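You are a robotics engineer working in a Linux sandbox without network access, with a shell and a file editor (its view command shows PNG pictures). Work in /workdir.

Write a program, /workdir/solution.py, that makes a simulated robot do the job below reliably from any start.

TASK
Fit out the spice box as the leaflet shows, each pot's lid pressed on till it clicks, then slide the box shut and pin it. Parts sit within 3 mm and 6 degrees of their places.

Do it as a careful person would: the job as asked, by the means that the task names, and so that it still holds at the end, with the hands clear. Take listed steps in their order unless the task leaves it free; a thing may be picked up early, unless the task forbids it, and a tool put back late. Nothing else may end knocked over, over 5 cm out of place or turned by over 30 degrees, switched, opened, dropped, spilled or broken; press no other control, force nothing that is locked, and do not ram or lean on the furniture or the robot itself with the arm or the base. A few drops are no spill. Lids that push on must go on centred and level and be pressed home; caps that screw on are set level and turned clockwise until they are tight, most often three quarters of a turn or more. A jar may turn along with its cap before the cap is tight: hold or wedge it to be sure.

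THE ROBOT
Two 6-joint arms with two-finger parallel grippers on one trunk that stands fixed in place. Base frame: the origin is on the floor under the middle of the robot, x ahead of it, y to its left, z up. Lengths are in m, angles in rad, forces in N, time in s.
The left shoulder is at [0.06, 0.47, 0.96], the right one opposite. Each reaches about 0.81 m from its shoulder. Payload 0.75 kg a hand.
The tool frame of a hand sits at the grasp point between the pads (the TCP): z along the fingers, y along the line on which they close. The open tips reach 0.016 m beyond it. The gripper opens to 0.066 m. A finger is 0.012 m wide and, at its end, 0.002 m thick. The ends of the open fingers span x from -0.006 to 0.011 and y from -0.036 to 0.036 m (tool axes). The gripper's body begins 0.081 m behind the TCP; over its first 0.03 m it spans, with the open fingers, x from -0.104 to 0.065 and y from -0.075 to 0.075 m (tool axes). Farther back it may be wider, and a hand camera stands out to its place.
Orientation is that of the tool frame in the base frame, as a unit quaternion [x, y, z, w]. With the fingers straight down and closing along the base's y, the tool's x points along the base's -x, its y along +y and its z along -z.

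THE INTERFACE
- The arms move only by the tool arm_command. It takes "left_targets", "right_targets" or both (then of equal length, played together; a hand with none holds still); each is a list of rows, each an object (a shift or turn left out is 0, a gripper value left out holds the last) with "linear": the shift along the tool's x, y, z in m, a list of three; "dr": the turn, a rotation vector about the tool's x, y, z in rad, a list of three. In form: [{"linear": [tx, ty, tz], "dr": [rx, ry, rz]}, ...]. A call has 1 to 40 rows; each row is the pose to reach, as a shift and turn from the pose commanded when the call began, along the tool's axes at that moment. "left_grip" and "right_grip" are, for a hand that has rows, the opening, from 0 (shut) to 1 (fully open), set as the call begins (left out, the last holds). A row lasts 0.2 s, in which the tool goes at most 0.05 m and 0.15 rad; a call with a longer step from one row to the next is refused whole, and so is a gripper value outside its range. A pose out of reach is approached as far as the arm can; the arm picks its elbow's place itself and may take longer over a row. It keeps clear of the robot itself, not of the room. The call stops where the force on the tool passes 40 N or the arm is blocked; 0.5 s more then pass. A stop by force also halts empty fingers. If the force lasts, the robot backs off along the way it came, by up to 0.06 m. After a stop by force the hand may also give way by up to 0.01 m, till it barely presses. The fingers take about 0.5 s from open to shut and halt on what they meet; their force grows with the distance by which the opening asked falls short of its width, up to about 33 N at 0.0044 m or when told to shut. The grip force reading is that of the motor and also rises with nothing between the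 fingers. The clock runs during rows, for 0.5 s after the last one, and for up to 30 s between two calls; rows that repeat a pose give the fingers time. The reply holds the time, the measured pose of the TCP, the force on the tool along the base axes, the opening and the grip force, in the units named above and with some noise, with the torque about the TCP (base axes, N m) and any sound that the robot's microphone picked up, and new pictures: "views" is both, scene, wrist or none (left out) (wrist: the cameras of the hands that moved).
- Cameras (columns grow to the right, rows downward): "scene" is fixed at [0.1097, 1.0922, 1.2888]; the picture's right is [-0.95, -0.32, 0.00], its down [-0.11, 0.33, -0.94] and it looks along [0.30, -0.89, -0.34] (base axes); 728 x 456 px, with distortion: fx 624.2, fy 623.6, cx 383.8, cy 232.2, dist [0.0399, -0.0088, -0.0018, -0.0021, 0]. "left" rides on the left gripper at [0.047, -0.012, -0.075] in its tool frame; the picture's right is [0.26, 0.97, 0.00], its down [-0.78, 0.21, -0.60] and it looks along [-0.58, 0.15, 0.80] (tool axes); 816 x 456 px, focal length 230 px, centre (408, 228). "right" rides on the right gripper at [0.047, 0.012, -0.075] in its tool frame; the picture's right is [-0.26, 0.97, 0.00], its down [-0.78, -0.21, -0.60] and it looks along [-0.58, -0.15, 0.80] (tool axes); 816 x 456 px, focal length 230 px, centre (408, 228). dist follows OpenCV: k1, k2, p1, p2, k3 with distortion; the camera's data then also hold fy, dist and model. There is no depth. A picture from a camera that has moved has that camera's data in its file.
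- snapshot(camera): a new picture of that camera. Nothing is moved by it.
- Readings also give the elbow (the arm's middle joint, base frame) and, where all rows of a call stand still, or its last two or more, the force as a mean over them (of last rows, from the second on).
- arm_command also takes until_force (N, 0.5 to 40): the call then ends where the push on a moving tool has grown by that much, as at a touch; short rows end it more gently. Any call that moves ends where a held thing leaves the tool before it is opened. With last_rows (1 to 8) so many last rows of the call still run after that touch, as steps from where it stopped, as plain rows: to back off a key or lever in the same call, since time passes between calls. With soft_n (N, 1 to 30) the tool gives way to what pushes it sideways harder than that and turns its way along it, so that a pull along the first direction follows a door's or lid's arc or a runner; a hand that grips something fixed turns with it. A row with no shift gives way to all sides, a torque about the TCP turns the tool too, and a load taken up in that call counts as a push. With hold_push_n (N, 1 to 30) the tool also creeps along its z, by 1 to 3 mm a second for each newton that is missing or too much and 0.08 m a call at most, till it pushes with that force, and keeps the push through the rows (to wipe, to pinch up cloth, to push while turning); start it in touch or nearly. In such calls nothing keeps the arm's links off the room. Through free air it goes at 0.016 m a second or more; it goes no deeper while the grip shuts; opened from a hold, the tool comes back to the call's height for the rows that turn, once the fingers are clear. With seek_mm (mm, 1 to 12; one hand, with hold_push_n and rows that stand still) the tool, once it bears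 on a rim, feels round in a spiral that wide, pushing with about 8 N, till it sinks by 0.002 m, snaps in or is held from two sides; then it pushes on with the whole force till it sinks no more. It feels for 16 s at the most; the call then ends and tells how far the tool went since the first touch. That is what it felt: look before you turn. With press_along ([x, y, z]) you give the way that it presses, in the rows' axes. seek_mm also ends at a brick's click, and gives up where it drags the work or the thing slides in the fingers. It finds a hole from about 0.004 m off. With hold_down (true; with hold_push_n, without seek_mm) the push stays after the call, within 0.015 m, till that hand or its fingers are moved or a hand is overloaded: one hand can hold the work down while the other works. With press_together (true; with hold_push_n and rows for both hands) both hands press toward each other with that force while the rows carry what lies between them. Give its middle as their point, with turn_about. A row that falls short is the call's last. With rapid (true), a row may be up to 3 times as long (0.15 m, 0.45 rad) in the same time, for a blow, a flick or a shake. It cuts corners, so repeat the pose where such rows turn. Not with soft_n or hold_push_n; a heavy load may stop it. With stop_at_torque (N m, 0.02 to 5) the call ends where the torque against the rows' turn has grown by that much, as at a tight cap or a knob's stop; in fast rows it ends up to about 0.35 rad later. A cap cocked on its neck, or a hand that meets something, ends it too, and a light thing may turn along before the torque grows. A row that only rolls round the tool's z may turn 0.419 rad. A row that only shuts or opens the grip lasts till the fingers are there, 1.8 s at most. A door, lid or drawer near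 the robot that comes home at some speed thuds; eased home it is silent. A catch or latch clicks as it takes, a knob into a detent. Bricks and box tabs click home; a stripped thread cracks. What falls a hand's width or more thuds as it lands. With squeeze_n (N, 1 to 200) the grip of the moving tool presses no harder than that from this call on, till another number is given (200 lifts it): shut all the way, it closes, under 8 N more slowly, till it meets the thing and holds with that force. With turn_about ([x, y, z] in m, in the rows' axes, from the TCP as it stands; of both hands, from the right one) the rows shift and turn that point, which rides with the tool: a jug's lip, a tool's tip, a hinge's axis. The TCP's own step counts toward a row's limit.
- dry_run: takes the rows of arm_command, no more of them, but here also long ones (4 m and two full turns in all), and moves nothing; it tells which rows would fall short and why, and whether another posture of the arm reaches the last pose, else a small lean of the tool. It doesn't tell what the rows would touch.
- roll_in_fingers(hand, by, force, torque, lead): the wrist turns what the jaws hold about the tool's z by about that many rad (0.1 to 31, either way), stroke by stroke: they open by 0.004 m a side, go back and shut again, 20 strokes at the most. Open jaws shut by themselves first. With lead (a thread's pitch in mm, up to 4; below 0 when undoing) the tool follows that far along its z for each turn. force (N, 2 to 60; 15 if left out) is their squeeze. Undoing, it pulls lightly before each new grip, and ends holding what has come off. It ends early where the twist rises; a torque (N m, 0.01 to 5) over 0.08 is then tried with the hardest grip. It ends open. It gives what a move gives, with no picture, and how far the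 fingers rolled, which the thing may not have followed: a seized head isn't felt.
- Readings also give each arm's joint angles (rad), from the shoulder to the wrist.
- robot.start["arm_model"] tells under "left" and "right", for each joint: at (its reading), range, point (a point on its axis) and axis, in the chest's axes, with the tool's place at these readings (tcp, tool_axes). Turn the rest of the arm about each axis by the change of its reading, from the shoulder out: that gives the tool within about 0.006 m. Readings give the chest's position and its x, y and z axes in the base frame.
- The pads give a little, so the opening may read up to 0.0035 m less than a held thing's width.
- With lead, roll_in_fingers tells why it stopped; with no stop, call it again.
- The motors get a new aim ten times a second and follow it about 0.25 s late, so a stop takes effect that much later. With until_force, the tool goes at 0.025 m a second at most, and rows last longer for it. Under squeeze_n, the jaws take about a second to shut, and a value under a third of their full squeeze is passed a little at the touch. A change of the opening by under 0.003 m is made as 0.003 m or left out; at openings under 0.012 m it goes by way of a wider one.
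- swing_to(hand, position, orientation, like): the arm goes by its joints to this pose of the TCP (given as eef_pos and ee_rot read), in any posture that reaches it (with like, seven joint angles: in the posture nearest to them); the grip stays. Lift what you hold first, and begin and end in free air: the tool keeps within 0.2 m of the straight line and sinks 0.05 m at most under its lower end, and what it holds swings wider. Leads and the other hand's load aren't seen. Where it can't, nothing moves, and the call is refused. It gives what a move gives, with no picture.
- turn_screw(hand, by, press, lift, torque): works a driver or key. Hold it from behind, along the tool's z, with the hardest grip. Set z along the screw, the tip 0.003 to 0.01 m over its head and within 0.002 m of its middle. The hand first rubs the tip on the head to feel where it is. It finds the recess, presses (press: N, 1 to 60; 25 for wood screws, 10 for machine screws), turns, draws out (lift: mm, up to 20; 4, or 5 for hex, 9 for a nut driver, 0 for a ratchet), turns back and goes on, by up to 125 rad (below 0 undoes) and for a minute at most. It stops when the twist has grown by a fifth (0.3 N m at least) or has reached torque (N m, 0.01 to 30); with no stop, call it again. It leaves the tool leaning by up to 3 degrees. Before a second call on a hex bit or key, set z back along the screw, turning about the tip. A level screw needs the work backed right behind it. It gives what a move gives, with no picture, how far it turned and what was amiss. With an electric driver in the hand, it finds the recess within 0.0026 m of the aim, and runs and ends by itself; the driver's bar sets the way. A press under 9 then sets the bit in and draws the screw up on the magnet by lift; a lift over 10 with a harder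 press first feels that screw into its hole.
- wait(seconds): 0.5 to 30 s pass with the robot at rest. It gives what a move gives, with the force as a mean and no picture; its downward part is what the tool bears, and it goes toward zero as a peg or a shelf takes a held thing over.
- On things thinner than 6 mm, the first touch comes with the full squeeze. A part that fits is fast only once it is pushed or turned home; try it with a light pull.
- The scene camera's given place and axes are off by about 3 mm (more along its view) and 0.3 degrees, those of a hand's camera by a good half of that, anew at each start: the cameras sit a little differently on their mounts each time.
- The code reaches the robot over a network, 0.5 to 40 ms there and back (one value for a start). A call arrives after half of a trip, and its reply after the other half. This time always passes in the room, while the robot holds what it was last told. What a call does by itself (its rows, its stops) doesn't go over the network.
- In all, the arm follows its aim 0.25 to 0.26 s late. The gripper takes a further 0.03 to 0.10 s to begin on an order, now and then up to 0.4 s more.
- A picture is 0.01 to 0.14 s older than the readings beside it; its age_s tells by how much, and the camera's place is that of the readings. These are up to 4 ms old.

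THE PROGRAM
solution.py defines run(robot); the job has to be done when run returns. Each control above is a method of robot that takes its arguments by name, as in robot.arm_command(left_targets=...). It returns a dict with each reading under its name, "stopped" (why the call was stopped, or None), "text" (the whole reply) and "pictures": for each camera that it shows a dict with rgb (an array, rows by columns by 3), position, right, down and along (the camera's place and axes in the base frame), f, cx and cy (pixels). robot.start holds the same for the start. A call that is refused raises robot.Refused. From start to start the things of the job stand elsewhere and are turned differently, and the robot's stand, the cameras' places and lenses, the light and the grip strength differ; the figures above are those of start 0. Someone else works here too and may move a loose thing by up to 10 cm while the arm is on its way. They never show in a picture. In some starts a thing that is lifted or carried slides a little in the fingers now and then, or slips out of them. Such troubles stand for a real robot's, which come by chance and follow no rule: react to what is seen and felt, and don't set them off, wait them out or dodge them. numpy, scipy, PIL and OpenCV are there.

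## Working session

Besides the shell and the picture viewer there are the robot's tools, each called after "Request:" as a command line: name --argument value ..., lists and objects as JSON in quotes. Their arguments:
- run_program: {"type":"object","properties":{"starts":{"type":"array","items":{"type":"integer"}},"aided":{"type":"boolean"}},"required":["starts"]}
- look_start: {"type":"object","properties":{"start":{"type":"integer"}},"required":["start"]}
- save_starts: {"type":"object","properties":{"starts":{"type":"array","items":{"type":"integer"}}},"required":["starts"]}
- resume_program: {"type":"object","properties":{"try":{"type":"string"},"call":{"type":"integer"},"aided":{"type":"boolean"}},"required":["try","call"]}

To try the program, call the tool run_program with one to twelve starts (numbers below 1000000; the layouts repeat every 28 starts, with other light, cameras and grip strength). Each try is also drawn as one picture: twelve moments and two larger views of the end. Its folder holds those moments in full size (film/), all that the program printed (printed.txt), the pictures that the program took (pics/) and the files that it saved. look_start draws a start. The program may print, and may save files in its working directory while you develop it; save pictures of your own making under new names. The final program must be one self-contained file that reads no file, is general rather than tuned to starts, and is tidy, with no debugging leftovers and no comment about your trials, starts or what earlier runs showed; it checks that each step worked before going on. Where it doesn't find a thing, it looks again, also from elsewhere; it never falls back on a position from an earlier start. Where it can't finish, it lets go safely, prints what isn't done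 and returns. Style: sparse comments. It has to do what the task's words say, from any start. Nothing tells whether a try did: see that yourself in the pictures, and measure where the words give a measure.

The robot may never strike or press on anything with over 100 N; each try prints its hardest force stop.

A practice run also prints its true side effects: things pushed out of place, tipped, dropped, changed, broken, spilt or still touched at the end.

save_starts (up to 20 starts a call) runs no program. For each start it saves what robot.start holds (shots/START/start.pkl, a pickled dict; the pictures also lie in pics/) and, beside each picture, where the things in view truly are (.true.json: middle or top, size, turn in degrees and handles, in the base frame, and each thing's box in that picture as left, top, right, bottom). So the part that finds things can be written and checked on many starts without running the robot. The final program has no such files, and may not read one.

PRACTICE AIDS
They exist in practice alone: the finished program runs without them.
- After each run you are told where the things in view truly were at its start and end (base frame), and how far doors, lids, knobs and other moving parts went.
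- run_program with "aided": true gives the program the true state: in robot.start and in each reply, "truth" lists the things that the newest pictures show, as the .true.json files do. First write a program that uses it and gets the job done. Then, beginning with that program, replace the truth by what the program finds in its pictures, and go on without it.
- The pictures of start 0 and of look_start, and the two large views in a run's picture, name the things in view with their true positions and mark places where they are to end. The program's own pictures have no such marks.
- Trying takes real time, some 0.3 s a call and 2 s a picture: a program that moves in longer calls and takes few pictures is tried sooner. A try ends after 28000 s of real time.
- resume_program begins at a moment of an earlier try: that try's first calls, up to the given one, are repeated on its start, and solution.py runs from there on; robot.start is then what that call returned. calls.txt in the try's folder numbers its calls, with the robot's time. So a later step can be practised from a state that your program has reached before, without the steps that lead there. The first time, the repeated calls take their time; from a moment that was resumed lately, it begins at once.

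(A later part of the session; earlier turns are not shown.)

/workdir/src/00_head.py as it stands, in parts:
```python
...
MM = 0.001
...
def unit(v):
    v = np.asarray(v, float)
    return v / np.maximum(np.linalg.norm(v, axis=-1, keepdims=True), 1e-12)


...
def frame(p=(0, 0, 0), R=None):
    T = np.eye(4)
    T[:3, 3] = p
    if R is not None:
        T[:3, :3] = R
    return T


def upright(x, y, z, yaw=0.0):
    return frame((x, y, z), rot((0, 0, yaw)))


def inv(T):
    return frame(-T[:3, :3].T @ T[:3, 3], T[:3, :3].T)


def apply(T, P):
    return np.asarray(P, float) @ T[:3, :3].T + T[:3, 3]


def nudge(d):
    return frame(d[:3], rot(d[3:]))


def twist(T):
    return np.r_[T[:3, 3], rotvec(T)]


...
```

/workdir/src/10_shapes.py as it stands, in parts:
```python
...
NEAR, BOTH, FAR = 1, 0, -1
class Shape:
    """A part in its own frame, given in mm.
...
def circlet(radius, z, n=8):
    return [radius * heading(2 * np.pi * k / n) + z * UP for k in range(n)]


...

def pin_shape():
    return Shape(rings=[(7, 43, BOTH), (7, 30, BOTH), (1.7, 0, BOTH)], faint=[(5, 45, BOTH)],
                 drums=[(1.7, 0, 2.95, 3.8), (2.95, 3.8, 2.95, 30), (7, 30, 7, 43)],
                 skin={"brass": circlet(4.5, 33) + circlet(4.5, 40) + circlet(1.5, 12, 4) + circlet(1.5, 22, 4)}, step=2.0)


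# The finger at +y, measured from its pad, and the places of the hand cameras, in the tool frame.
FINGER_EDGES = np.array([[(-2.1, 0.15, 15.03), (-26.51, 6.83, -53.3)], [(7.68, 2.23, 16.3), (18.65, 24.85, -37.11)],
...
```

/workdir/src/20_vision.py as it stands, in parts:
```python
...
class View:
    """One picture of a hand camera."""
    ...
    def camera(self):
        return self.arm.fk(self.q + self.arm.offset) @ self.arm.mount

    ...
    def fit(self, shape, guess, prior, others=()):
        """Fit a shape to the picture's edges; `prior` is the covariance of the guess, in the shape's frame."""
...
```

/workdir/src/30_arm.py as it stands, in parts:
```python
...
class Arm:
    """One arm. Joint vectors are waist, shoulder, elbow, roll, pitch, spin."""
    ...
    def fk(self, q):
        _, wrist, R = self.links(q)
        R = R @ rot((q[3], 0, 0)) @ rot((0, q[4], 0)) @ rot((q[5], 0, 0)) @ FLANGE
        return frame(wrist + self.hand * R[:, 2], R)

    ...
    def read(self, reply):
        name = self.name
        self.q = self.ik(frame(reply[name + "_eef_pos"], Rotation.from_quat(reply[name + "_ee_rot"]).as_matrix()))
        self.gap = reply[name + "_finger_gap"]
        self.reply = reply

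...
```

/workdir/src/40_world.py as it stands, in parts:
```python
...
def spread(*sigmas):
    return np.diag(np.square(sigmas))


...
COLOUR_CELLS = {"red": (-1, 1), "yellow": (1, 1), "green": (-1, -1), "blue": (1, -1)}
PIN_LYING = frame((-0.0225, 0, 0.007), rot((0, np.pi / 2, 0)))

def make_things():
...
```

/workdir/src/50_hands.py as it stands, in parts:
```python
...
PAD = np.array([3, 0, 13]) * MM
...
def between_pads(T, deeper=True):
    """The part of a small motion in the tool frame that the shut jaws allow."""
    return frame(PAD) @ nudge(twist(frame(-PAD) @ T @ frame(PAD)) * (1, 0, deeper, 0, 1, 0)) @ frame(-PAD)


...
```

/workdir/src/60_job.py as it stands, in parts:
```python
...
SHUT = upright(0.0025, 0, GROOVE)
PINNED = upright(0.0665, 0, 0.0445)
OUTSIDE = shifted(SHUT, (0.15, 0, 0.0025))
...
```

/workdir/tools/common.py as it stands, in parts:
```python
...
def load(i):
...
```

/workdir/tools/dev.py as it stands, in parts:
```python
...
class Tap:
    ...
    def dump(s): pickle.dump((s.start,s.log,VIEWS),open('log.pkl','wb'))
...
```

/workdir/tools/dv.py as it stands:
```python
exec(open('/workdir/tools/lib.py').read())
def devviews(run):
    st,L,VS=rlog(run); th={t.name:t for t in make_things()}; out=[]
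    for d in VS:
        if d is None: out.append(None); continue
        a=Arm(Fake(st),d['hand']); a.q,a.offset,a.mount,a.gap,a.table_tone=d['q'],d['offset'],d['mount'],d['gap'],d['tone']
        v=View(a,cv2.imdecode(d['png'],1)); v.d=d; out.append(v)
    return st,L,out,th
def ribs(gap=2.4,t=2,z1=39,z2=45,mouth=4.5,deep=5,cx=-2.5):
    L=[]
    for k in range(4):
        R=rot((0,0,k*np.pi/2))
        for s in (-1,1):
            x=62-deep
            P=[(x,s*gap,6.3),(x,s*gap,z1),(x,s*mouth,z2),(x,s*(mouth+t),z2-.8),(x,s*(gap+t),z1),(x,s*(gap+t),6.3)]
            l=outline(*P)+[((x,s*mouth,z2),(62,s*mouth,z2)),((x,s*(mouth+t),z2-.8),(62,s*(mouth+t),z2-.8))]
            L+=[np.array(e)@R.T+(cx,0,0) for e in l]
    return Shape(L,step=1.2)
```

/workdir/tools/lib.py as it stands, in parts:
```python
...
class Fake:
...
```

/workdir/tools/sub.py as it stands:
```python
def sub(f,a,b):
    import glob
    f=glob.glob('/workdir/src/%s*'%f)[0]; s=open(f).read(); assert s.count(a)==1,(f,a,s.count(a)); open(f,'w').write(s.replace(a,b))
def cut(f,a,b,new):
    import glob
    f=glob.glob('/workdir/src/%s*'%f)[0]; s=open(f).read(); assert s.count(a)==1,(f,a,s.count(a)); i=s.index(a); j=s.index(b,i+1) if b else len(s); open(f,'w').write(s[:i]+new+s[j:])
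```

```bash
cd /workdir; export OMP_NUM_THREADS=1 OPENBLAS_NUM_THREADS=1; cat > /tmp/e1.py <<'E'
exec(open('/workdir/tools/sub.py').read())
cut('10','def pin_shape():','# The finger at','''def pin_shape():
    return Shape(rings=[(7, 45.1, BOTH), (7, 32.3, BOTH), (1.65, 0, BOTH)], faint=[(4.9, 47.1, BOTH)],
                 drums=[(1.65, 0, 3, 3.1), (3, 3.1, 3, 32.3), (7, 32.3, 7, 45.1)],
                 skin={"brass": circlet(4.5, 35) + circlet(4.5, 42) + circlet(1.5, 12, 4) + circlet(1.5, 24, 4)}, step=1.4)


''')
sub('40','PIN_LYING = frame((-0.0225, 0, 0.007)','PIN_LYING = frame((-0.0248, 0, 0.007)')
sub('60','PINNED = upright(0.0665, 0, 0.0445)','PINNED = upright(0.0665, 0, 0.0422)')
E
python3 /tmp/e1.py
cat > /tmp/holds.py <<'E'
exec(open('/workdir/tools/dv.py').read())
import pickle
out=[];S={}
for run in sorted(glob.glob('/workdir/runs/01[6-9]*')):
    run=run.split('/')[-1]
    st,L,V,th=devviews(run); S[run]={k:v for k,v in st.items() if k!='pictures'}
    for k,v in enumerate(V):
        if v is None or k==0 or V[k-1] is None: continue
        name=v.d['held']; p=V[k-1]
        if name and p.d['held']!=name and name in p.d['X'] and p.d['hand']==v.d['hand']:
            a=Arm(Fake(st),v.d['hand']); W=p.camera@p.d['X'][name]
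            n=next(n for n in range(p.d['n'],v.d['n']) if L[n][1][a.name+'_finger_gap']<p.d['gap']-.003)
            a.read(L[n-1][1]); T=inv(a.fk(a.q+p.d['offset']))@W
            j=k
            while j<len(V) and V[j] is not None and V[j].d['held']==name: j+=1
            out.append((run,k,name,T,[w.d for w in V[k:j]]))
pickle.dump((S,out),open('/tmp/holds.pkl','wb')); print(len(out))
E
python3 /tmp/holds.py
cat > /tmp/hl.py <<'E'
exec(open('/workdir/tools/dv.py').read())
import pickle
S,H=pickle.load(open('/tmp/holds.pkl','rb')); TH={t.name:t for t in make_things()}
def mk(r,d):
    a=Arm(Fake(S[r]),d['hand']); a.q,a.offset,a.mount,a.gap,a.table_tone=d['q'],d['offset'],d['mount'],d['gap'],d['tone']
    v=View(a,cv2.imdecode(d['png'],1)); v.d=d; return v
def leverof(taken):
    lever=np.eye(6); lever[:3,3:]=np.cross(apply(inv(taken),PAD),np.eye(3)).T
    return lever@np.kron(np.eye(2),taken[:3,:3].T)
def others(d): return [(TH[n].shape,X) for n,X in d['X'].items() if n!=d['held']]
def rel(T,T0): return twist(frame(-PAD)@T@inv(T0)@frame(PAD))*1000
E
cat > /tmp/p4.py <<'E'
exec(open('/tmp/hl.py').read())
np.set_printoptions(precision=1)
sh=TH['pin'].shape
for r,k,name,T,ds in H:
    if name!='pin' or len(ds)<5: continue
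    T=T@frame((0,0,-.0023 if r>='019' or r.startswith('018') else -.0030))
    z=T[:3,2].copy(); z[1]=0; z=unit(z); p=apply(T,(0,0,.04)); p[1]=0
    T=frame(p,np.c_[np.cross((0,1,0),z),(0,1,0),z])@frame((0,0,-.04)); lev=leverof(T); print('##',r,k)
    for j,d in enumerate(ds[:6]):
        v=mk(r,d); line=''
        for play in (spread(1*MM,.5*MM,1*MM,.012,.008,.012),spread(4*MM,.8*MM,4*MM,.012,.008,.012),spread(3*MM,.8*MM,3*MM,.012,.05,.012)):
            m=v.fit(sh,inv(d['mount'])@T,lev@play@lev.T,others(d)); Y=d['mount']@m.X
            line+=' | q%.2f tip %s tilt %4.0f'%(m.quality,' '.join('%4.1f'%x for x in apply(inv(T),Y[:3,3])*1000),rel(Y,T)[4])
        print(k+j,'%.2f'%m.seen,line)
E
python3 /tmp/p4.py
```

```text
276
## 017_start84 190
190 0.69  | q0.66 tip  1.1  0.8  0.2 tilt   -3 | q0.86 tip  7.0  0.0 -1.3 tilt   -1 | q0.90 tip  5.7  0.2 -0.5 tilt  -46
191 0.70  | q0.64 tip  1.2  0.6  0.2 tilt   -4 | q0.81 tip  7.5 -0.2 -1.5 tilt    1 | q0.78 tip  6.4  0.0 -0.8 tilt  -36
192 0.69  | q0.73 tip  2.1  0.6  0.1 tilt   -9 | q0.80 tip  7.2 -0.1 -1.5 tilt    2 | q0.77 tip  6.0  0.1 -0.7 tilt  -38
193 0.64  | q0.68 tip  1.6  0.6  0.1 tilt   -6 | q0.82 tip  7.4 -0.1 -1.5 tilt    2 | q0.81 tip  7.8 -0.2 -0.4 tilt  -81
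194 0.53  | q0.77 tip  0.9  0.5  0.4 tilt   -4 | q0.81 tip  6.6 -0.4 -1.2 tilt    0 | q0.80 tip  6.0 -0.3 -1.1 tilt    5
195 0.42  | q0.61 tip  0.2  0.5 -0.6 tilt    2 | q0.70 tip  6.5 -0.4 -1.2 tilt    2 | q0.61 tip  4.0  0.0 -2.6 tilt  -62
## 017_start96 178
178 0.63  | q0.86 tip  2.8 -0.7  1.3 tilt   -4 | q0.87 tip  3.4 -0.7  1.1 tilt    4 | q0.86 tip  3.6 -0.8  0.9 tilt   22
179 0.62  | q0.59 tip  0.6 -0.1  1.6 tilt   -0 | q0.76 tip  7.0 -0.9  0.2 tilt   -2 | q0.72 tip  6.0 -0.7  0.9 tilt  -41
180 0.62  | q0.57 tip  0.0  0.1  0.7 tilt    2 | q0.71 tip  6.9 -0.9  0.2 tilt   -2 | q0.71 tip  6.1 -0.7  0.9 tilt  -46
181 0.54  | q0.54 tip  0.4  0.0  0.7 tilt    1 | q0.69 tip  5.9 -0.9  0.3 tilt    0 | q0.72 tip  7.0 -0.9  0.9 tilt  -60
182 0.53  | q0.63 tip  0.0 -0.2  1.2 tilt   -1 | q0.73 tip  4.0 -0.8  1.1 tilt   -1 | q0.73 tip  4.0 -0.7  1.1 tilt   -4
183 0.62  | q0.65 tip  1.8 -0.5  1.2 tilt   -4 | q0.66 tip  2.6 -0.6  1.2 tilt    2 | q0.69 tip  2.7 -0.6  1.0 tilt   31
## 019_start112 174
174 0.71  | q0.61 tip  0.5  0.7 -2.1 tilt   -5 | q0.65 tip  3.9  0.4 -3.2 tilt   -1 | q0.86 tip  6.6  0.1 -1.4 tilt -145
175 0.71  | q0.60 tip -0.0  0.4 -1.8 tilt   -3 | q0.60 tip  3.8  0.1 -3.1 tilt   -2 | q0.82 tip  7.1 -0.2 -1.5 tilt -146
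176 0.71  | q0.67 tip -0.4  0.5 -1.8 tilt   -3 | q0.68 tip  2.8  0.2 -2.8 tilt   -1 | q0.81 tip  7.2 -0.2 -1.4 tilt -152
177 0.71  | q0.65 tip  0.1  0.5 -1.4 tilt   -2 | q0.71 tip  3.0  0.2 -2.8 tilt   -3 | q0.81 tip  6.6 -0.2 -1.5 tilt -139
178 0.62  | q0.71 tip -0.1  0.4 -1.9 tilt   -3 | q0.73 tip  3.3  0.0 -2.9 tilt   -3 | q0.82 tip  6.7 -0.3 -1.5 tilt -142
179 0.53  | q0.61 tip -0.2  0.3 -1.3 tilt   -1 | q0.70 tip  3.0 -0.1 -3.0 tilt   -2 | q0.79 tip  5.6 -0.3 -2.5 tilt  -78
## 019_start114 175
175 0.70  | q0.55 tip  0.7  0.6 -0.8 tilt   -4 | q0.66 tip  6.7  0.1 -2.4 tilt   -3 | q0.86 tip  9.5 -0.1 -0.9 tilt -136
176 0.70  | q0.60 tip  1.1  0.5 -0.7 tilt   -7 | q0.61 tip  5.9 -0.1 -2.3 tilt   -2 | q0.80 tip  9.5 -0.3 -0.9 tilt -139
177 0.70  | q0.63 tip  1.6  0.5 -0.8 tilt   -8 | q0.61 tip  4.3  0.2 -2.0 tilt    1 | q0.76 tip  9.3 -0.2 -1.0 tilt -134
178 0.70  | q0.59 tip  0.5  0.5 -0.6 tilt   -3 | q0.65 tip  5.8 -0.0 -2.2 tilt   -2 | q0.72 tip  8.3 -0.2 -1.1 tilt -114
179 0.70  | q0.61 tip  0.3  0.4 -0.7 tilt   -2 | q0.67 tip  3.5  0.2 -1.6 tilt   -1 | q0.79 tip  9.2 -0.2 -1.0 tilt -132
180 0.54  | q0.66 tip  0.4  0.5 -0.6 tilt   -3 | q0.70 tip  6.1 -0.0 -2.3 tilt   -3 | q0.79 tip  8.8 -0.2 -0.9 tilt -132
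## 019_start115 183
183 0.63  | q0.75 tip  3.2 -0.5 -0.1 tilt   -7 | q0.80 tip  4.7 -0.6 -0.7 tilt    6 | q0.82 tip  4.7 -0.7 -0.8 tilt   31
184 0.64  | q0.43 tip -0.5 -0.6 -0.4 tilt   -0 | q0.56 tip  5.0 -1.0 -0.5 tilt    3 | q0.58 tip  4.6 -1.0 -0.5 tilt   23
185 0.64  | q0.67 tip  1.0 -0.4  1.0 tilt   -4 | q0.68 tip  4.4 -0.8 -0.6 tilt    6 | q0.75 tip  4.6 -0.9 -0.9 tilt   49
186 0.62  | q0.43 tip  0.4 -0.8 -0.5 tilt   -2 | q0.53 tip  4.6 -1.0 -0.6 tilt    3 | q0.55 tip  4.6 -1.0 -0.7 tilt   18
187 0.63  | q0.53 tip  2.2 -0.8  0.3 tilt   -5 | q0.55 tip  4.6 -1.0 -0.6 tilt    3 | q0.56 tip  4.5 -1.0 -0.6 tilt   22
188 0.64  | q0.45 tip  0.3 -0.8 -0.5 tilt   -0 | q0.51 tip  4.8 -1.0 -0.7 tilt    3 | q0.55 tip  4.3 -0.9 -0.5 tilt  -41
## 019_start116 192
192 0.69  | q0.86 tip  2.4 -0.8  0.4 tilt   -7 | q0.86 tip  3.0 -0.9  0.1 tilt    1 | q0.86 tip  3.1 -0.9  0.1 tilt    4
193 0.67  | q0.75 tip  3.1 -0.6  0.3 tilt   -8 | q0.80 tip  4.6 -0.9 -0.2 tilt   -1 | q0.80 tip  4.5 -0.8  0.0 tilt  -11
194 0.67  | q0.74 tip  1.9 -0.4  0.0 tilt   -8 | q0.74 tip  2.5 -0.5 -0.2 tilt   -1 | q0.79 tip  1.5 -0.3  0.5 tilt  -40
195 0.71  | q0.78 tip  1.8 -0.5 -0.2 tilt   -5 | q0.79 tip  2.6 -0.5 -0.5 tilt    1 | q0.80 tip  2.6 -0.5 -0.6 tilt    6
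196 0.70  | q0.82 tip  1.5 -0.5 -0.2 tilt   -6 | q0.82 tip  1.9 -0.5 -0.3 tilt   -1 | q0.82 tip  1.7 -0.5 -0.2 tilt  -11
197 0.71  | q0.81 tip  1.8 -0.4 -0.2 tilt   -4 | q0.82 tip  2.6 -0.5 -0.5 tilt    2 | q0.83 tip  2.6 -0.5 -0.6 tilt   12
## 019_start116 205
205 0.73  | q0.59 tip -0.3  0.2 -1.3 tilt   -4 | q0.66 tip  4.0 -0.3 -2.8 tilt   -3 | q0.85 tip  6.4 -0.6 -1.4 tilt -120
206 0.71  | q0.61 tip -0.3  0.2 -1.3 tilt   -5 | q0.64 tip  4.5 -0.5 -2.8 tilt   -5 | q0.78 tip  6.7 -0.6 -1.3 tilt -129
207 0.71  | q0.64 tip -0.8  0.2 -1.2 tilt   -3 | q0.60 tip  3.0 -1.0 -2.5 tilt   -0 | q0.75 tip  6.2 -0.4 -1.5 tilt -116
208 0.71  | q0.64 tip -0.4  0.2 -1.3 tilt   -5 | q0.62 tip  3.5 -0.4 -2.6 tilt   -2 | q0.77 tip  6.4 -0.4 -1.4 tilt -121
209 0.71  | q0.61 tip -0.3  0.2 -1.2 tilt   -1 | q0.62 tip  3.6 -0.3 -2.6 tilt   -3 | q0.78 tip  6.6 -0.4 -1.5 tilt -123
210 0.72  | q0.71 tip  0.2 -1.0 -1.0 tilt   -5 | q0.73 tip  4.4 -1.6 -2.2 tilt   -4 | q0.79 tip  3.5 -1.4 -1.3 tilt  -58
## 019_start117 172
172 0.65  | q0.61 tip  1.3  0.0 -0.2 tilt    1 | q0.77 tip  4.9 -0.3 -0.6 tilt    1 | q0.83 tip  2.9 -0.0  0.6 tilt  -73
173 0.69  | q0.59 tip  1.0 -0.1 -0.1 tilt   -5 | q0.61 tip  2.9 -0.4 -0.6 tilt   -2 | q0.63 tip  3.5 -0.5 -0.0 tilt  -53
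174 0.67  | q0.48 tip -0.4  0.1 -0.1 tilt    3 | q0.51 tip  1.9 -0.1 -0.5 tilt   -0 | q0.55 tip  3.3 -0.3  0.2 tilt  -70
175 0.67  | q0.48 tip  0.2 -0.3 -0.1 tilt    0 | q0.60 tip  5.3 -0.7 -0.8 tilt   -7 | q0.62 tip  4.3 -0.5 -0.1 tilt  -60
176 0.67  | q0.47 tip  0.5 -0.4 -0.2 tilt    0 | q0.61 tip  5.3 -0.7 -0.8 tilt   -7 | q0.63 tip  4.4 -0.5 -0.1 tilt  -60
177 0.55  | q0.54 tip  0.8 -0.4 -0.2 tilt   -0 | q0.60 tip  3.7 -0.5 -0.7 tilt   -2 | q0.61 tip  4.3 -0.6 -0.6 tilt  -22
## 019_start120 181
181 0.70  | q0.54 tip  1.9 -0.6 -2.0 tilt   -6 | q0.65 tip  5.5 -1.0 -2.7 tilt   -1 | q0.84 tip  9.0 -1.3 -1.7 tilt -109
182 0.68  | q0.61 tip  0.5 -0.1 -0.9 tilt   -5 | q0.63 tip  0.8 -0.2 -1.0 tilt   -4 | q0.75 tip  8.4 -1.0 -1.3 tilt -124
183 0.69  | q0.50 tip -0.2 -0.7 -0.9 tilt    0 | q0.51 tip  3.4 -1.0 -2.4 tilt   -1 | q0.67 tip  7.9 -1.1 -1.1 tilt -142
184 0.70  | q0.61 tip  0.0  0.0 -1.0 tilt   -4 | q0.72 tip  7.9 -0.8 -3.3 tilt   -3 | q0.75 tip  8.2 -0.8 -1.4 tilt -128
185 0.71  | q0.49 tip -0.1 -0.5 -1.1 tilt   -1 | q0.58 tip  6.3 -0.9 -0.7 tilt   -1 | q0.69 tip  8.0 -1.0 -1.4 tilt -132
186 0.71  | q0.59 tip  0.1  0.1 -1.3 tilt   -4 | q0.69 tip  7.3 -0.8 -3.6 tilt   -1 | q0.76 tip  8.6 -0.8 -1.9 tilt -118
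## 019_start122 175
175 0.62  | q0.83 tip  3.8 -0.2 -0.3 tilt   -9 | q0.85 tip  4.9 -0.4 -0.6 tilt    2 | q0.85 tip  4.9 -0.4 -0.7 tilt   11
176 0.62  | q0.60 tip  1.7 -0.2 -0.6 tilt   -4 | q0.79 tip  5.6 -0.5 -0.9 tilt    0 | q0.79 tip  5.5 -0.5 -0.8 tilt   -2
177 0.64  | q0.50 tip -0.0 -0.2 -0.6 tilt    2 | q0.68 tip  4.9 -0.5 -0.9 tilt    1 | q0.68 tip  4.8 -0.5 -0.9 tilt    1
178 0.65  | q0.58 tip  0.9 -0.0 -0.5 tilt   -4 | q0.78 tip  7.9 -0.9 -2.1 tilt   -3 | q0.74 tip  7.0 -0.8 -1.5 tilt  -38
179 0.67  | q0.62 tip -0.7  0.3 -0.6 tilt   -5 | q0.68 tip  6.9 -0.9 -2.4 tilt   -3 | q0.75 tip  5.4 -0.6 -1.2 tilt  -73
180 0.69  | q0.63 tip  0.5  0.0 -1.1 tilt   -4 | q0.75 tip  6.9 -0.9 -2.8 tilt   -2 | q0.71 tip  5.8 -0.7 -2.0 tilt  -43
## 019_start122 188
188 0.65  | q0.55 tip  1.7 -0.0 -0.0 tilt    0 | q0.64 tip  4.9 -0.3 -0.4 tilt   -0 | q0.89 tip  7.1 -0.5  1.1 tilt -129
189 0.65  | q0.46 tip  1.4 -0.0  0.2 tilt    1 | q0.57 tip  5.5 -0.6 -0.4 tilt   -1 | q0.74 tip  7.2 -0.6  1.1 tilt -129
190 0.70  | q0.48 tip  0.8 -0.2  0.1 tilt    4 | q0.60 tip  5.3 -0.8 -0.4 tilt   -1 | q0.53 tip  1.1 -0.3 -0.1 tilt   44
191 0.65  | q0.47 tip  0.4 -0.1 -0.3 tilt   -2 | q0.61 tip  6.7 -0.8 -0.7 tilt   -3 | q0.68 tip  7.3 -0.7  1.0 tilt -127
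192 0.71  | q0.49 tip  0.0  0.1  1.5 tilt   -2 | q0.58 tip  5.7 -0.5 -0.6 tilt   -1 | q0.48 tip  1.2  0.0 -0.3 tilt  -12
193 0.65  | q0.50 tip -0.1  0.2 -0.3 tilt   -1 | q0.62 tip  5.7 -1.0 -0.6 tilt   -1 | q0.69 tip  6.5 -0.4  1.0 tilt -119
## 019_start123 182
182 0.67  | q0.79 tip  2.3 -0.1 -0.2 tilt   -5 | q0.80 tip  3.1 -0.2 -0.5 tilt    4 | q0.80 tip  3.5 -0.3 -0.9 tilt   32
183 0.66  | q0.73 tip  2.5 -0.4 -0.3 tilt   -2 | q0.78 tip  3.8 -0.6 -0.6 tilt    2 | q0.77 tip  3.5 -0.6 -0.6 tilt   11
184 0.65  | q0.74 tip  2.5 -0.3 -0.3 tilt   -4 | q0.79 tip  5.4 -0.9 -0.9 tilt   -1 | q0.78 tip  5.1 -0.9 -0.6 tilt  -16
185 0.56  | q0.70 tip  1.9 -0.1 -0.3 tilt   -1 | q0.80 tip  4.6 -0.5 -0.8 tilt    0 | q0.80 tip  4.4 -0.5 -0.7 tilt   -2
186 0.66  | q0.71 tip  2.5 -0.3 -0.3 tilt   -3 | q0.80 tip  5.4 -1.0 -0.9 tilt   -0 | q0.76 tip  4.3 -0.5 -0.7 tilt   -3
187 0.57  | q0.69 tip  1.8 -0.2 -0.3 tilt    0 | q0.80 tip  5.4 -1.0 -0.9 tilt   -1 | q0.78 tip  4.8 -0.7 -0.7 tilt   -9
```

```bash
cd /workdir; export OMP_NUM_THREADS=1 OPENBLAS_NUM_THREADS=1; cat > /tmp/e1.py <<'E'
exec(open('/workdir/tools/sub.py').read())
cut('10','def pin_shape():','# The finger at','''def pin_shape():
    return Shape(rings=[(6.72, 43.3, BOTH), (6.72, 31.05, BOTH), (1.58, 0, BOTH)], faint=[(4.7, 45.2, BOTH)],
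                 drums=[(1.58, 0, 2.87, 3), (2.87, 3, 2.87, 31.05), (6.72, 31.05, 6.72, 43.3)],
                 skin={"brass": circlet(4.5, 34) + circlet(4.5, 40) + circlet(1.5, 12, 4) + circlet(1.5, 23, 4)}, step=1.4)


''')
sub('40','PIN_LYING = frame((-0.0248, 0, 0.007)','PIN_LYING = frame((-0.0225, 0, 0.007)')
sub('60','PINNED = upright(0.0665, 0, 0.0422)','PINNED = upright(0.0665, 0, 0.044)')
E
python3 /tmp/e1.py
cat > /tmp/p4.py <<'E'
exec(open('/tmp/hl.py').read())
np.set_printoptions(precision=1)
sh=TH['pin'].shape
for r,k,name,T,ds in H:
    if name!='pin' or len(ds)<5: continue
    z=T[:3,2].copy(); z[1]=0; z=unit(z); p=apply(T,(0,0,.038)); p[1]=0
    T0=T=frame(p,np.c_[np.cross((0,1,0),z),(0,1,0),z])@frame((0,0,-.038)); print('##',r,k)
    line=''
    for j,d in enumerate(ds[:7]):
        v=mk(r,d); lev=leverof(T); t=.08 if j==0 else .008
        starts=[T]+[frame(PAD)@nudge(np.r_[0,0,0,0,-.135,0])@frame(-PAD)@T]*(j==0)
        firm,slid=[max((v.fit(sh,inv(d['mount'])@G,lev@play@lev.T,others(d)) for G in starts),key=lambda m:m.quality) for play in (spread(1.2*MM,.5*MM,1.2*MM,.012,t/(1+(j==0)),.012),spread(4*MM,.8*MM,4*MM,.012,t,.012))]
        m=slid if slid.quality>firm.quality+.06 else firm; Y=d['mount']@m.X
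        line+=' | %.2f%s %s %4.0f'%(m.quality,'S' if m is slid else ' ',' '.join('%4.1f'%x for x in apply(inv(T0),Y[:3,3])*1000),rel(Y,T0)[4])
        if m.quality>.55 and m.seen>.5: T=between_pads(Y@inv(T))@T
    print(line)
E
python3 /tmp/p4.py
```

```text
## 017_start84 190
 | 0.90   1.7  0.8 -1.3  -44 | 0.80   2.0  0.6 -1.5  -44 | 0.78   1.9  0.7 -1.5  -43 | 0.75   2.6  0.6 -1.6  -45 | 0.80   3.2  0.2 -1.5  -45 | 0.71   3.6  0.1 -1.6  -45 | 0.68S  5.7  0.7 -2.0  -41
## 017_start96 178
 | 0.85  -0.4 -0.2 -0.0   27 | 0.74S  3.1 -0.4 -0.9   19 | 0.73   3.0 -0.4 -0.8   14 | 0.70   2.5 -0.4 -0.8   13 | 0.73   0.7 -0.3 -0.1   13 | 0.70  -0.8 -0.1  0.0   19 | 0.72  -0.3 -0.1  0.0   18
## 019_start112 174
 | 0.85   2.7  0.6 -1.5 -143 | 0.84   2.8  0.3 -1.5 -147 | 0.81   3.0  0.2 -1.5 -152 | 0.82   2.3  0.3 -1.4 -150 | 0.82   2.2  0.2 -1.4 -150 | 0.76   2.5  0.2 -1.4 -153 | 0.79   2.8  0.0 -1.3 -157
## 019_start114 175
 | 0.86   5.0  0.3 -0.9 -142 | 0.80   5.1  0.2 -0.9 -143 | 0.78   4.9  0.3 -0.9 -142 | 0.80   5.1  0.2 -0.9 -144 | 0.79   4.8  0.2 -0.9 -142 | 0.82   4.9  0.2 -0.9 -144 | 0.75   5.7  0.2 -1.0 -149
## 019_start115 183
 | 0.81   0.4 -0.1 -0.9   28 | 0.59   0.6 -0.4 -0.7   28 | 0.72   0.5 -0.3 -1.0   34 | 0.58   0.9 -0.5 -1.1   33 | 0.60   0.7 -0.5 -1.0   33 | 0.56   0.7 -0.5 -1.0   34 | 0.58   0.7 -0.4 -1.0   33
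## 019_start116 192
 | 0.85  -0.6 -0.3 -0.2   20 | 0.81   0.7 -0.3 -0.5   19 | 0.72  -0.8 -0.1 -0.6   22 | 0.81  -1.0 -0.0 -0.9   24 | 0.79  -1.7 -0.0 -0.7   21 | 0.84  -1.2  0.0 -0.8   22 | 0.77  -1.4  0.0 -0.8   19
## 019_start116 205
 | 0.86   2.7 -0.1 -1.8 -106 | 0.78   2.8 -0.1 -1.7 -113 | 0.76   2.3  0.2 -1.6 -116 | 0.78   2.4  0.2 -1.5 -120 | 0.78   2.4  0.1 -1.5 -123 | 0.76   2.3 -1.0 -1.1 -118 | 0.80   2.1 -0.8 -1.1 -113
## 019_start117 172
 | 0.77   0.6  0.2 -0.8    2 | 0.63   0.2 -0.2 -1.0   -0 | 0.54  -0.7  0.2 -0.9   -2 | 0.59   1.1 -0.1 -1.0   -8 | 0.61   1.2 -0.2 -1.0  -13 | 0.62   1.1 -0.2 -0.9  -15 | 0.63   0.6 -0.4 -0.9  -15
## 019_start120 181
 | 0.84   4.5 -0.8 -1.7 -105 | 0.78   4.7 -0.6 -1.7 -109 | 0.71   4.9 -0.7 -1.8 -110 | 0.79   4.6 -0.5 -1.8 -113 | 0.71   4.3 -0.6 -1.9 -115 | 0.78   4.5 -0.4 -2.1 -117 | 0.80   4.0 -0.5 -2.0 -118
## 019_start122 175
 | 0.85   0.6  0.2 -0.8    6 | 0.80   1.4 -0.0 -1.1    4 | 0.68   0.9 -0.1 -1.2    5 | 0.76   3.0 -0.3 -2.1   -2 | 0.68   2.9 -0.4 -2.6   -4 | 0.76   2.8 -0.4 -2.9   -4 | 0.72   2.0 -0.5 -3.0   -4
## 019_start122 188
 | 0.90   3.2  0.0  0.8 -127 | 0.75   3.0 -0.1  0.8 -130 | 0.74   3.1 -0.1  0.8 -132 | 0.70   3.1 -0.2  0.8 -134 | 0.70   3.1 -0.1  0.8 -137 | 0.70   2.5  0.1  0.9 -136 | 0.70   3.3 -0.2  0.9 -138
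## 019_start123 182
 | 0.80  -0.7  0.2 -1.0   27 | 0.79  -0.4 -0.2 -1.0   27 | 0.78  -0.2 -0.2 -1.0   26 | 0.75  -0.9  0.2 -0.9   27 | 0.74  -0.2 -0.1 -1.0   24 | 0.75   0.3 -0.4 -1.0   21 | 0.78   0.1 -1.0 -0.7   22
```

```bash
cd /workdir; export OMP_NUM_THREADS=1 OPENBLAS_NUM_THREADS=1; cat > /tmp/d4.py <<'E'
exec(open('/tmp/hl.py').read())
np.set_printoptions(precision=1)
for r,k,name,T,ds in H:
    if 'divider' not in name or r<'019': continue
    sh=TH[name].shape
    z=T[:3,2].copy(); z[1]=0; z=unit(z); y=np.array((0,np.sign(T[1,1]),0)); c=apply(inv(T),PAD)*(1,0,1); p=apply(T,c); p[1]=0
    T0=T=frame(p,np.c_[np.cross(y,z),y,z])@frame(-c); line=r[-3:]+' '+name[0]+' %d'%k
    for j,d in enumerate(ds[:11]):
        v=mk(r,d); lev=leverof(T)
        fit=lambda G,*s:v.fit(sh,inv(d['mount'])@G,lev@spread(*s)@lev.T,others(d))
        firm,slid=fit(T,1.2*MM,.5*MM,.25*MM,.012,.003,.012),fit(T,4*MM,.8*MM,1*MM,.012,.003,.012)
        m=slid if slid.quality>firm.quality+.06 else firm; Y=d['mount']@m.X
        piv=max((fit(frame(PAD)@nudge(np.r_[0,0,0,0,t,0])@frame(-PAD)@T,1.2*MM,.5*MM,.25*MM,.012,.03,.012) for t in (-.32,-.22,-.14,-.07,.07,.14,.22,.32)),key=lambda m:m.quality)
        e=rel(Y,T0); line+=' |%2.0f%s%4.1f%5.1f'%(m.quality*100,'S' if m is slid else ' ',e[0],e[2])
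        if piv.quality>m.quality+.03: line+=' P%+2.0f:%.0f'%((piv.quality-m.quality)*100,rel(d['mount']@piv.X,T0)[4])
        if m.quality>.55: T=between_pads(Y@inv(T),m is slid)@T
    print(line)
E
python3 /tmp/d4.py
```

```text
112 l 32 |92  0.1 -0.0 |86  0.1 -0.0 |86  0.1 -0.0 |87  0.1 -0.0 |85  0.2 -0.0 |88  0.1 -0.0 |90  0.1 -0.0 |88  0.1 -0.1 |84  0.1 -0.1 P+3:96 |84 -0.1 -0.1 P+4:98
112 u 45 |85 -0.1 -0.0 |89 -0.2 -0.0 |91 -0.2 -0.1 |88 -0.2 -0.1 |91 -0.2 -0.1 |92 -0.2 -0.1 |87 -0.2 -0.1 |89 -0.2 -0.1 |86 -0.8 -0.1 P+4:62
113 l 32 |89  0.4 -0.1 |84  0.4 -0.1 |80  0.4 -0.1 |81  0.4 -0.1 |75  0.3  0.0 P+7:-100 |78  0.9  0.0 P+10:-100 |78  1.6  0.0 P+8:-100 |82  1.4  0.0 P+4:-107 |84  1.5  0.0 |84  1.6 -0.0 |92  1.7 -0.0
113 u 47 |78  0.1 -0.0 |87  0.3 -0.1 |87  0.2 -0.1 |87  0.2 -0.1 |85  0.1 -0.1 |85  0.1 -0.1 |86  0.1 -0.1 P+4:68 |87  0.1 -0.1 P+5:62 |82  0.2 -0.1 |77  0.3 -0.1 P+5:-70
114 l 37 |85 -0.2 -0.0 |87 -0.2 -0.0 |89 -0.2 -0.0 |90 -0.2 -0.1 |91 -0.2 -0.1 |91 -0.2 -0.1 |89 -0.2 -0.1 P+5:108 |92 -0.2 -0.1 |89 -0.3 -0.1 P+5:72
114 u 49 |88 -0.4 -0.0 |83  1.2 -0.0 P+9:70 |81  1.3 -0.0 P+12:71 |80  1.8 -0.0 P+13:75 |82  1.1 -0.0 |81  0.9 -0.0 P+8:78 |86  0.5 -0.0 P+4:78 |93  0.5 -0.0 |95  0.5 -0.0
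115 l 32 |74  0.4 -0.1 |62  0.3 -0.1 |67  0.4 -0.1 |68  0.5 -0.1 P+3:63 |69  0.5 -0.1 |70  0.4 -0.1 |72  0.4 -0.1 P+3:61 |72  0.4 -0.1 P+5:67 |65  0.6 -0.1 P+7:131 |71  0.4 -0.1 P+5:132 |73S 1.1 -1.9 P+8:137
115 u 46 |80 -0.6 -0.1 |78 -0.6 -0.1 |77 -0.7 -0.1 |74 -0.7 -0.1 |69 -0.7 -0.1 |68 -0.7 -0.1 P+6:75 |62 -0.7 -0.1 P+8:213 |63 -1.5 -0.1 P+6:132 |67 -1.5 -0.1 P+10:217
116 l 32 |76 -0.1 -0.0 |76 -0.2 -0.0 |79 -0.2 -0.0 |79 -0.1 -0.0 |80 -0.1 -0.0 |84 -0.1 -0.0 |83 -0.1 -0.0 |88 -0.1 -0.1 |87 -0.2 -0.1
116 u 44 |89  0.1 -0.0 |91  0.1 -0.1 |91  0.1 -0.1 |90  0.1 -0.1 |86  0.1 -0.0 |87  0.1 -0.1 P+4:60 |78  0.0 -0.0 |85  0.1 -0.1 |81 -0.0 -0.0
117 l 32 |74  0.5 -0.0 |79  0.5 -0.1 |77  0.5 -0.1 |78  0.5 -0.1 |76  0.5 -0.1 |77  0.5 -0.1 |75  0.6 -0.1 |75  0.6 -0.1 P+5:121 |76  0.6 -0.1 P+7:136 |72  0.1 -0.1 P+10:102 |67  0.4 -0.1 P+11:148
117 u 46 |69  0.3 -0.0 |82  0.5 -0.1 |80  0.4 -0.1 |79  0.4 -0.1 |76  0.4 -0.1 |74  0.5 -0.1 P+6:83 |74  0.4 -0.1 P+9:78 |74  0.4 -0.1 P+12:133
118 l 41 |92 -0.4 -0.1 |84 -0.3 -0.2 P+4:63 |81 -0.3 -0.1 P+5:36 |81 -0.3 -0.1 P+5:53 |79 -0.3 -0.2 P+7:123 |78 -0.2 -0.1 P+9:112 |80 -0.1 -0.2 P+6:36 |85 -0.0 -0.1 |73  1.5 -0.0 P+9:-313 |54  2.4 -0.1 P+13:-371
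118 u 56 |83 -0.1 -0.1 |84 -0.2 -0.1 |84 -0.2 -0.1 |83 -0.2 -0.1 |84 -0.2 -0.1 |84 -0.2 -0.1 P+3:61 |85 -0.2 -0.1 |86 -0.2 -0.1 P+4:105 |88 -0.2 -0.1 |84 -0.2 -0.1 P+5:106
119 l 32 |79  0.0 -0.1 |81  0.0 -0.1 |80  0.0 -0.1 |80  0.1 -0.1 |80  0.1 -0.1 |80  0.0 -0.1 P+4:32 |81  0.1 -0.1 |87  0.2 -0.1 |85  0.4 -0.0
120 l 32 |77  0.1 -0.0 |82  0.1 -0.0 |82  0.1 -0.1 |83  0.4 -0.1 |80  0.5 -0.0 |82  0.5 -0.1 |83  0.5 -0.0 |86  0.5 -0.1 |84  0.5 -0.1 |84  0.5 -0.1 |76 -0.8 -0.1 P+3:47
120 u 46 |85  0.5 -0.1 |82  0.5 -0.1 |84  0.5 -0.1 |80  0.4 -0.1 |83  0.5 -0.1 |83  0.6 -0.1 |81  0.3 -0.1 P+5:114 |81  0.4 -0.1 |83  0.5 -0.1 P+3:131
121 l 32 |83  0.3 -0.0 |87  0.3 -0.1 |88  0.3 -0.1 |88  0.4 -0.1 |85  0.4 -0.1 P+5:60 |86  0.4 -0.1 P+4:70 |86  0.6 -0.1 P+4:65 |86  0.6 -0.0 |81  1.2 -0.0 P+4:-84 |51  1.8 -0.0 P+18:-90 |38  0.3 -0.0 P+3:-343
122 l 32 |89  0.0 -0.0 |78  0.1 -0.0 |79  0.1 -0.0 |77  0.1 -0.0 |78  0.1 -0.0 |78  0.1 -0.0 |78  0.1 -0.0 |80  0.1 -0.1 |83  0.1 -0.1 |78  0.0 -0.1
122 u 45 |75  0.3 -0.1 |79  0.3 -0.1 |80  0.3 -0.1 |79  0.3 -0.1 |77  0.3 -0.1 |79  0.3 -0.1 |74  0.4 -0.1 P+5:77 |71  0.3 -0.1 P+6:121 |82  0.5 -0.1
123 l 32 |83  0.6 -0.1 P+7:61 |75  1.6 -0.0 P+4:61 |74  1.8 -0.0 P+5:62 |77  2.0 -0.0 P+4:62 |75  1.6 -0.0 P+6:60 |78  1.8 -0.0 P+5:59 |81  2.1 -0.0 P+7:58 |79  0.8 -0.1 P+6:76 |85  0.6 -0.1 P+9:111 |81  0.3 -0.1 P+9:117
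123 u 45 |76  0.3 -0.1 |84  0.3 -0.1 |84  0.3 -0.1 |84  0.3 -0.1 |84  0.4 -0.1 |86  0.4 -0.1 |84  0.4 -0.1 |83  0.5 -0.1 P+4:53 |80  0.5 -0.1 |74  0.5 -0.1 |83 -0.2 -0.1
```

```bash
cd /workdir; for s in runs/018* runs/019*; do echo "## $s"; awk '/===== fit the lower/,/===== set in the red/' $s/notes.txt | grep "=====\|rel \|push\|tamp\|stuck\|TROUBLE\|locate" | sed -E 's/^\[[0-9]+ v[0-9]+\] //; s/ True \[.*//; s/===== fit the//' | awk '/^rel/{gsub(/[\[\]]/," "); printf "(%s %s %s) ",$2,$3,$4; next} /^push/{gsub(/[\[\]]/," "); printf "p%s:%s ",$2,$5; next} /^locate/{printf "L q%s like %s ",$5,$9; next} /divider$/{printf "\n%s ",$1; next} {printf "%s ",$0}' | cut -c1-330; echo; done
```

```text
## runs/018_start84

## runs/018_start85

## runs/019_start112

lower (box present inf) (0.1 0.3 66.6) (-1. 0.1 54.6) (0.6 0.3 53.3) (-0.5 -0.3 44.2) (-0.4 0.1 34.1) (-0.3 -0.2 25.5) (-0.9 0.1 8.9) p2:-1. p5:0.1 (0.4 -0.2 0.) L q0.89 like 0.52 
upper (-0.2 0. 66.6) (-0.3 0.1 53.9) (-0.1 0.1 45.4) (0.2 0.4 33.9) (-0.9 -0.2 23.) (-0.8 -0.5 9.3) p2:0.2 p5:1. (-0.4 -0.9 -1.2) L q0.91 like 0.52 ===== set in the red pot 

## runs/019_start113

lower (box present inf) (-0.9 1. 65.2) (0.2 0.1 66.6) (-0. 0.1 54.4) (-0.1 -0.9 55.2) (-0.4 -0.3 55.7) (-0.1 0.3 46.3) (-0.7 0.2 34.5) (-1.4 0.2 21.6) (-1.7 -0.2 8.7) p2:-3.6 p5:-0.5 (-1.7 -0.2 -0.2) L q0.88 like 0.59 
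upper (-0.9 0.1 65.) (-0.1 0.7 68.3) (0.1 -0.2 54.6) (0.1 -0. 43.8) (-0.3 0.2 36.1) (1.5 0.1 25.1) (0.1 -0. 11.5) p2:-0.1 p5:0.4 (-0.6 0. -0.4) L q0.84 like 0.60 ===== set in the red pot 

## runs/019_start114

lower (sliding lid present) (box present inf) put_down stuck [-1.3  0.6 -9.7  0.6  3.7  4.4] (0.4 0.4 65.2) (0.1 0. 55.3) (-0.8 1. 43.4) (-0.8 0.4 34.7) (-1.2 0.8 22.4) (-0.8 0.2 9.9) p2:-0.9 p5:-0.1 (-0.9 -0.2 0.1) L q0.89 like 0.87 
upper (-0.3 -0.6 67.4) (-0.1 0.3 54.8) (-0.5 -0.2 44.3) (-0.1 0.3 34.7) (-0.4 0. 22.) (-0.4 0.2 9.3) p2:-1.3 p5:-1.1 (-0.6 -0. 1.3) L q0.92 like 0.94 ===== set in the red pot 

## runs/019_start115

lower (box present inf) (-0.2 -0.9 67.5) (0.8 0.9 66.5) (0.5 -0.1 68.2) (0.6 0.1 52.7) (-0.6 0.4 44.2) (-1.1 0.1 33.5) (-0.7 -0.5 22.6) (-0.6 0.3 11.3) p2:-1.7 p5:-0.7 (-1.6 0.2 0.4) L q0.59 like 0.60 
upper (-0.8 0. 66.1) (0.3 -0.2 54.7) (0.1 -0.8 45.7) (-0.7 -0. 34.9) (-1.3 -0.2 23.) (-0.9 -0.2 8.7) p2:-3.8 p5:-0.4 (-0.8 -0.3 0.2) L q0.69 like 0.46 ===== set in the red pot 

## runs/019_start116

lower (box present inf) (-0.5 -0.2 65.) (-0.7 -0.4 53.9) (0.3 -0.3 47.3) (0.1 0. 33.5) (-0.6 -0.2 22.2) (-0.4 0.2 9.8) p2:-0.3 p5:0. (-0.3 -0. -0.) L q0.84 like 0.22 
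upper (-0.2 -0.6 66.3) (0. 0.5 53.5) (0.8 0.9 44.2) (0. -0.3 35.2) (-0.2 0.5 24.8) (-0.7 -0. 8.4) p2:-0.9 p5:-0.8 (-0.2 -0.1 0.8) L q0.89 like 0.47 ===== set in the red pot 

## runs/019_start117

lower (box present 11.81) (-1.2 -0.1 64.7) (-1.4 1.4 67.) (-0.4 0.2 65.4) (-0.4 0.1 52.8) (0.2 0.2 45.) (-0. 0.7 36.) (-0.8 -0.1 22.5) (-0.2 0.1 10.4) p2:-1.1 p5:-0.2 (-4.8 -0. -0.3) L q0.68 like 0.62 
upper (-0.3 -0.5 65.9) (0.2 -0.5 53.3) (-0.3 -0.8 44.4) (-1.1 0. 33.1) (-4.1 -0.2 21.7) (-2.8 0.9 16.6) tamp 0.3345817265718587 L q0.61 like 0.57 L q0.63 like 1.00 ===== set in the red pot 

## runs/019_start118

lower (sliding lid present) (box present inf) TROUBLE the fingers did not close on the box as they should (box present inf) (box present inf) (-0.7 1.8 65.4) (-0.6 0.2 67.2) (-0.6 0.4 53.4) (-0.8 -0.1 47.5) (-0.1 0.3 45.7) (-0.3 -0.2 36.2) (5.3 0.8 28.6) (7.4 -1.1 22.7) tamp -9.345728705810297 L q0.48 like 0.00 L q0.65 like 0.00
upper (-0.9 -0.3 66.7) (0.4 -0.1 69.) (-0.1 0.3 54.6) (0. -0.2 44.9) (0.2 -0.9 33.7) (0.3 -0.4 22.5) (-0.8 -0.2 9.4) p2:-2.5 p5:-1.6 (-0.4 -0.1 1.6) L q0.70 like 0.84 ===== set in the red pot 

## runs/019_start119

lower (box present inf) (-1.7 -0.6 67.9) (0.9 -0.4 67.5) (0.1 0.1 67.5) (-1.4 0.8 54.5) (-0.2 0.3 54.4) (-1. 0.2 45.) (-2.8 -1.3 41.2) tamp -7.517189492493914 L q0.37 like 0.02 L q0.40 like 0.08 L q0.40 like 0.01 L q0.40 like 0.01 TROUBLE the lower divider is not in its place tamp -8.247821737270566 L q0.34 like 0.02 L q0.50 lik

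## runs/019_start120

lower (box present 2.47) (0. 0.2 67.1) (-1.1 -0.5 53.7) (-0.4 5.2 53.1) (0.6 0.4 55.6) (0.3 -0.3 47.) (-0.2 -0.2 33.9) (-0.5 0.1 24.1) (0.3 -0.1 8.4) p2:0.6 p5:1.1 (-1.3 -0.3 -1.1) L q0.78 like 0.62 
upper (0.4 0.2 66.6) (0.4 0. 55.4) (-0.6 -0.4 44.6) (-0.3 -0.1 36.1) (-1.2 -0.1 23.5) (-0.1 -0.2 8.1) p2:-4.6 p5:-1.5 (-0.3 -0.2 1.5) L q0.69 like 0.51 ===== set in the red pot 

## runs/019_start121

lower (box present inf) (-0.9 0.8 66.9) (-0.8 -0.5 64.8) (-1.4 0.6 53.9) (0. 0.7 53.6) (-0.2 -0.2 45.) (-0.5 5.4 32.7) (0.6 0.2 24.9) (8.1 -0.3 13.9) p2:-5.8 p5:-4. (1.8 -0.9 4.6) tamp -10.409288562931218 L q0.42 like 0.00 L q0.49 like 0.01 L q0.46 like 0.17 L q0.49 like 0.01 TROUBLE the lower divider is not in its place tamp -9

## runs/019_start122

lower (box present inf) (-0.4 0. 66.9) (-1.4 -2.8 52.6) (-0.7 0.6 54.6) (-0.2 0.3 46.2) (-0.7 -0. 34.2) (-1.6 0.2 22.6) (-0.4 -0. 9.8) p2:-0. p5:0.5 (-1.8 0.3 -0.3) L q0.79 like 0.69 
upper (0.1 -0.2 65.5) (0. -0.3 55.) (0.7 -0.3 46.8) (0.8 -0.2 36.5) (0.7 0.4 25.) (0.4 -0.1 9.) p2:-0.5 p5:1.2 (-1.5 -1.1 -1.7) L q0.82 like 0.49 ===== set in the red pot 

## runs/019_start123

lower (box present 11.81) (-0.1 0.1 68.8) (0.3 -1.6 55.1) (-0.2 -0.3 55.6) (0.2 0.2 46.1) (0.1 0.4 34.8) (0.1 0.5 23.2) (-0.5 0.5 10.7) p2:-1.7 p5:-1.7 (-0.2 0.1 2.) L q0.84 like 0.60 
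upper (-0.9 0.4 63.7) (-1. -0.2 68.5) (1. -0.3 66.) (0. 0. 54.8) (0.4 -0.2 46.7) (-0.2 -0.1 36.8) (-0.6 -0.2 24.4) (-1. -0.2 9.8) p2:0.3 p5:1.4 (-0.3 -0.1 -1.5) L q0.81 like 0.55 ===== set in the red pot 
```

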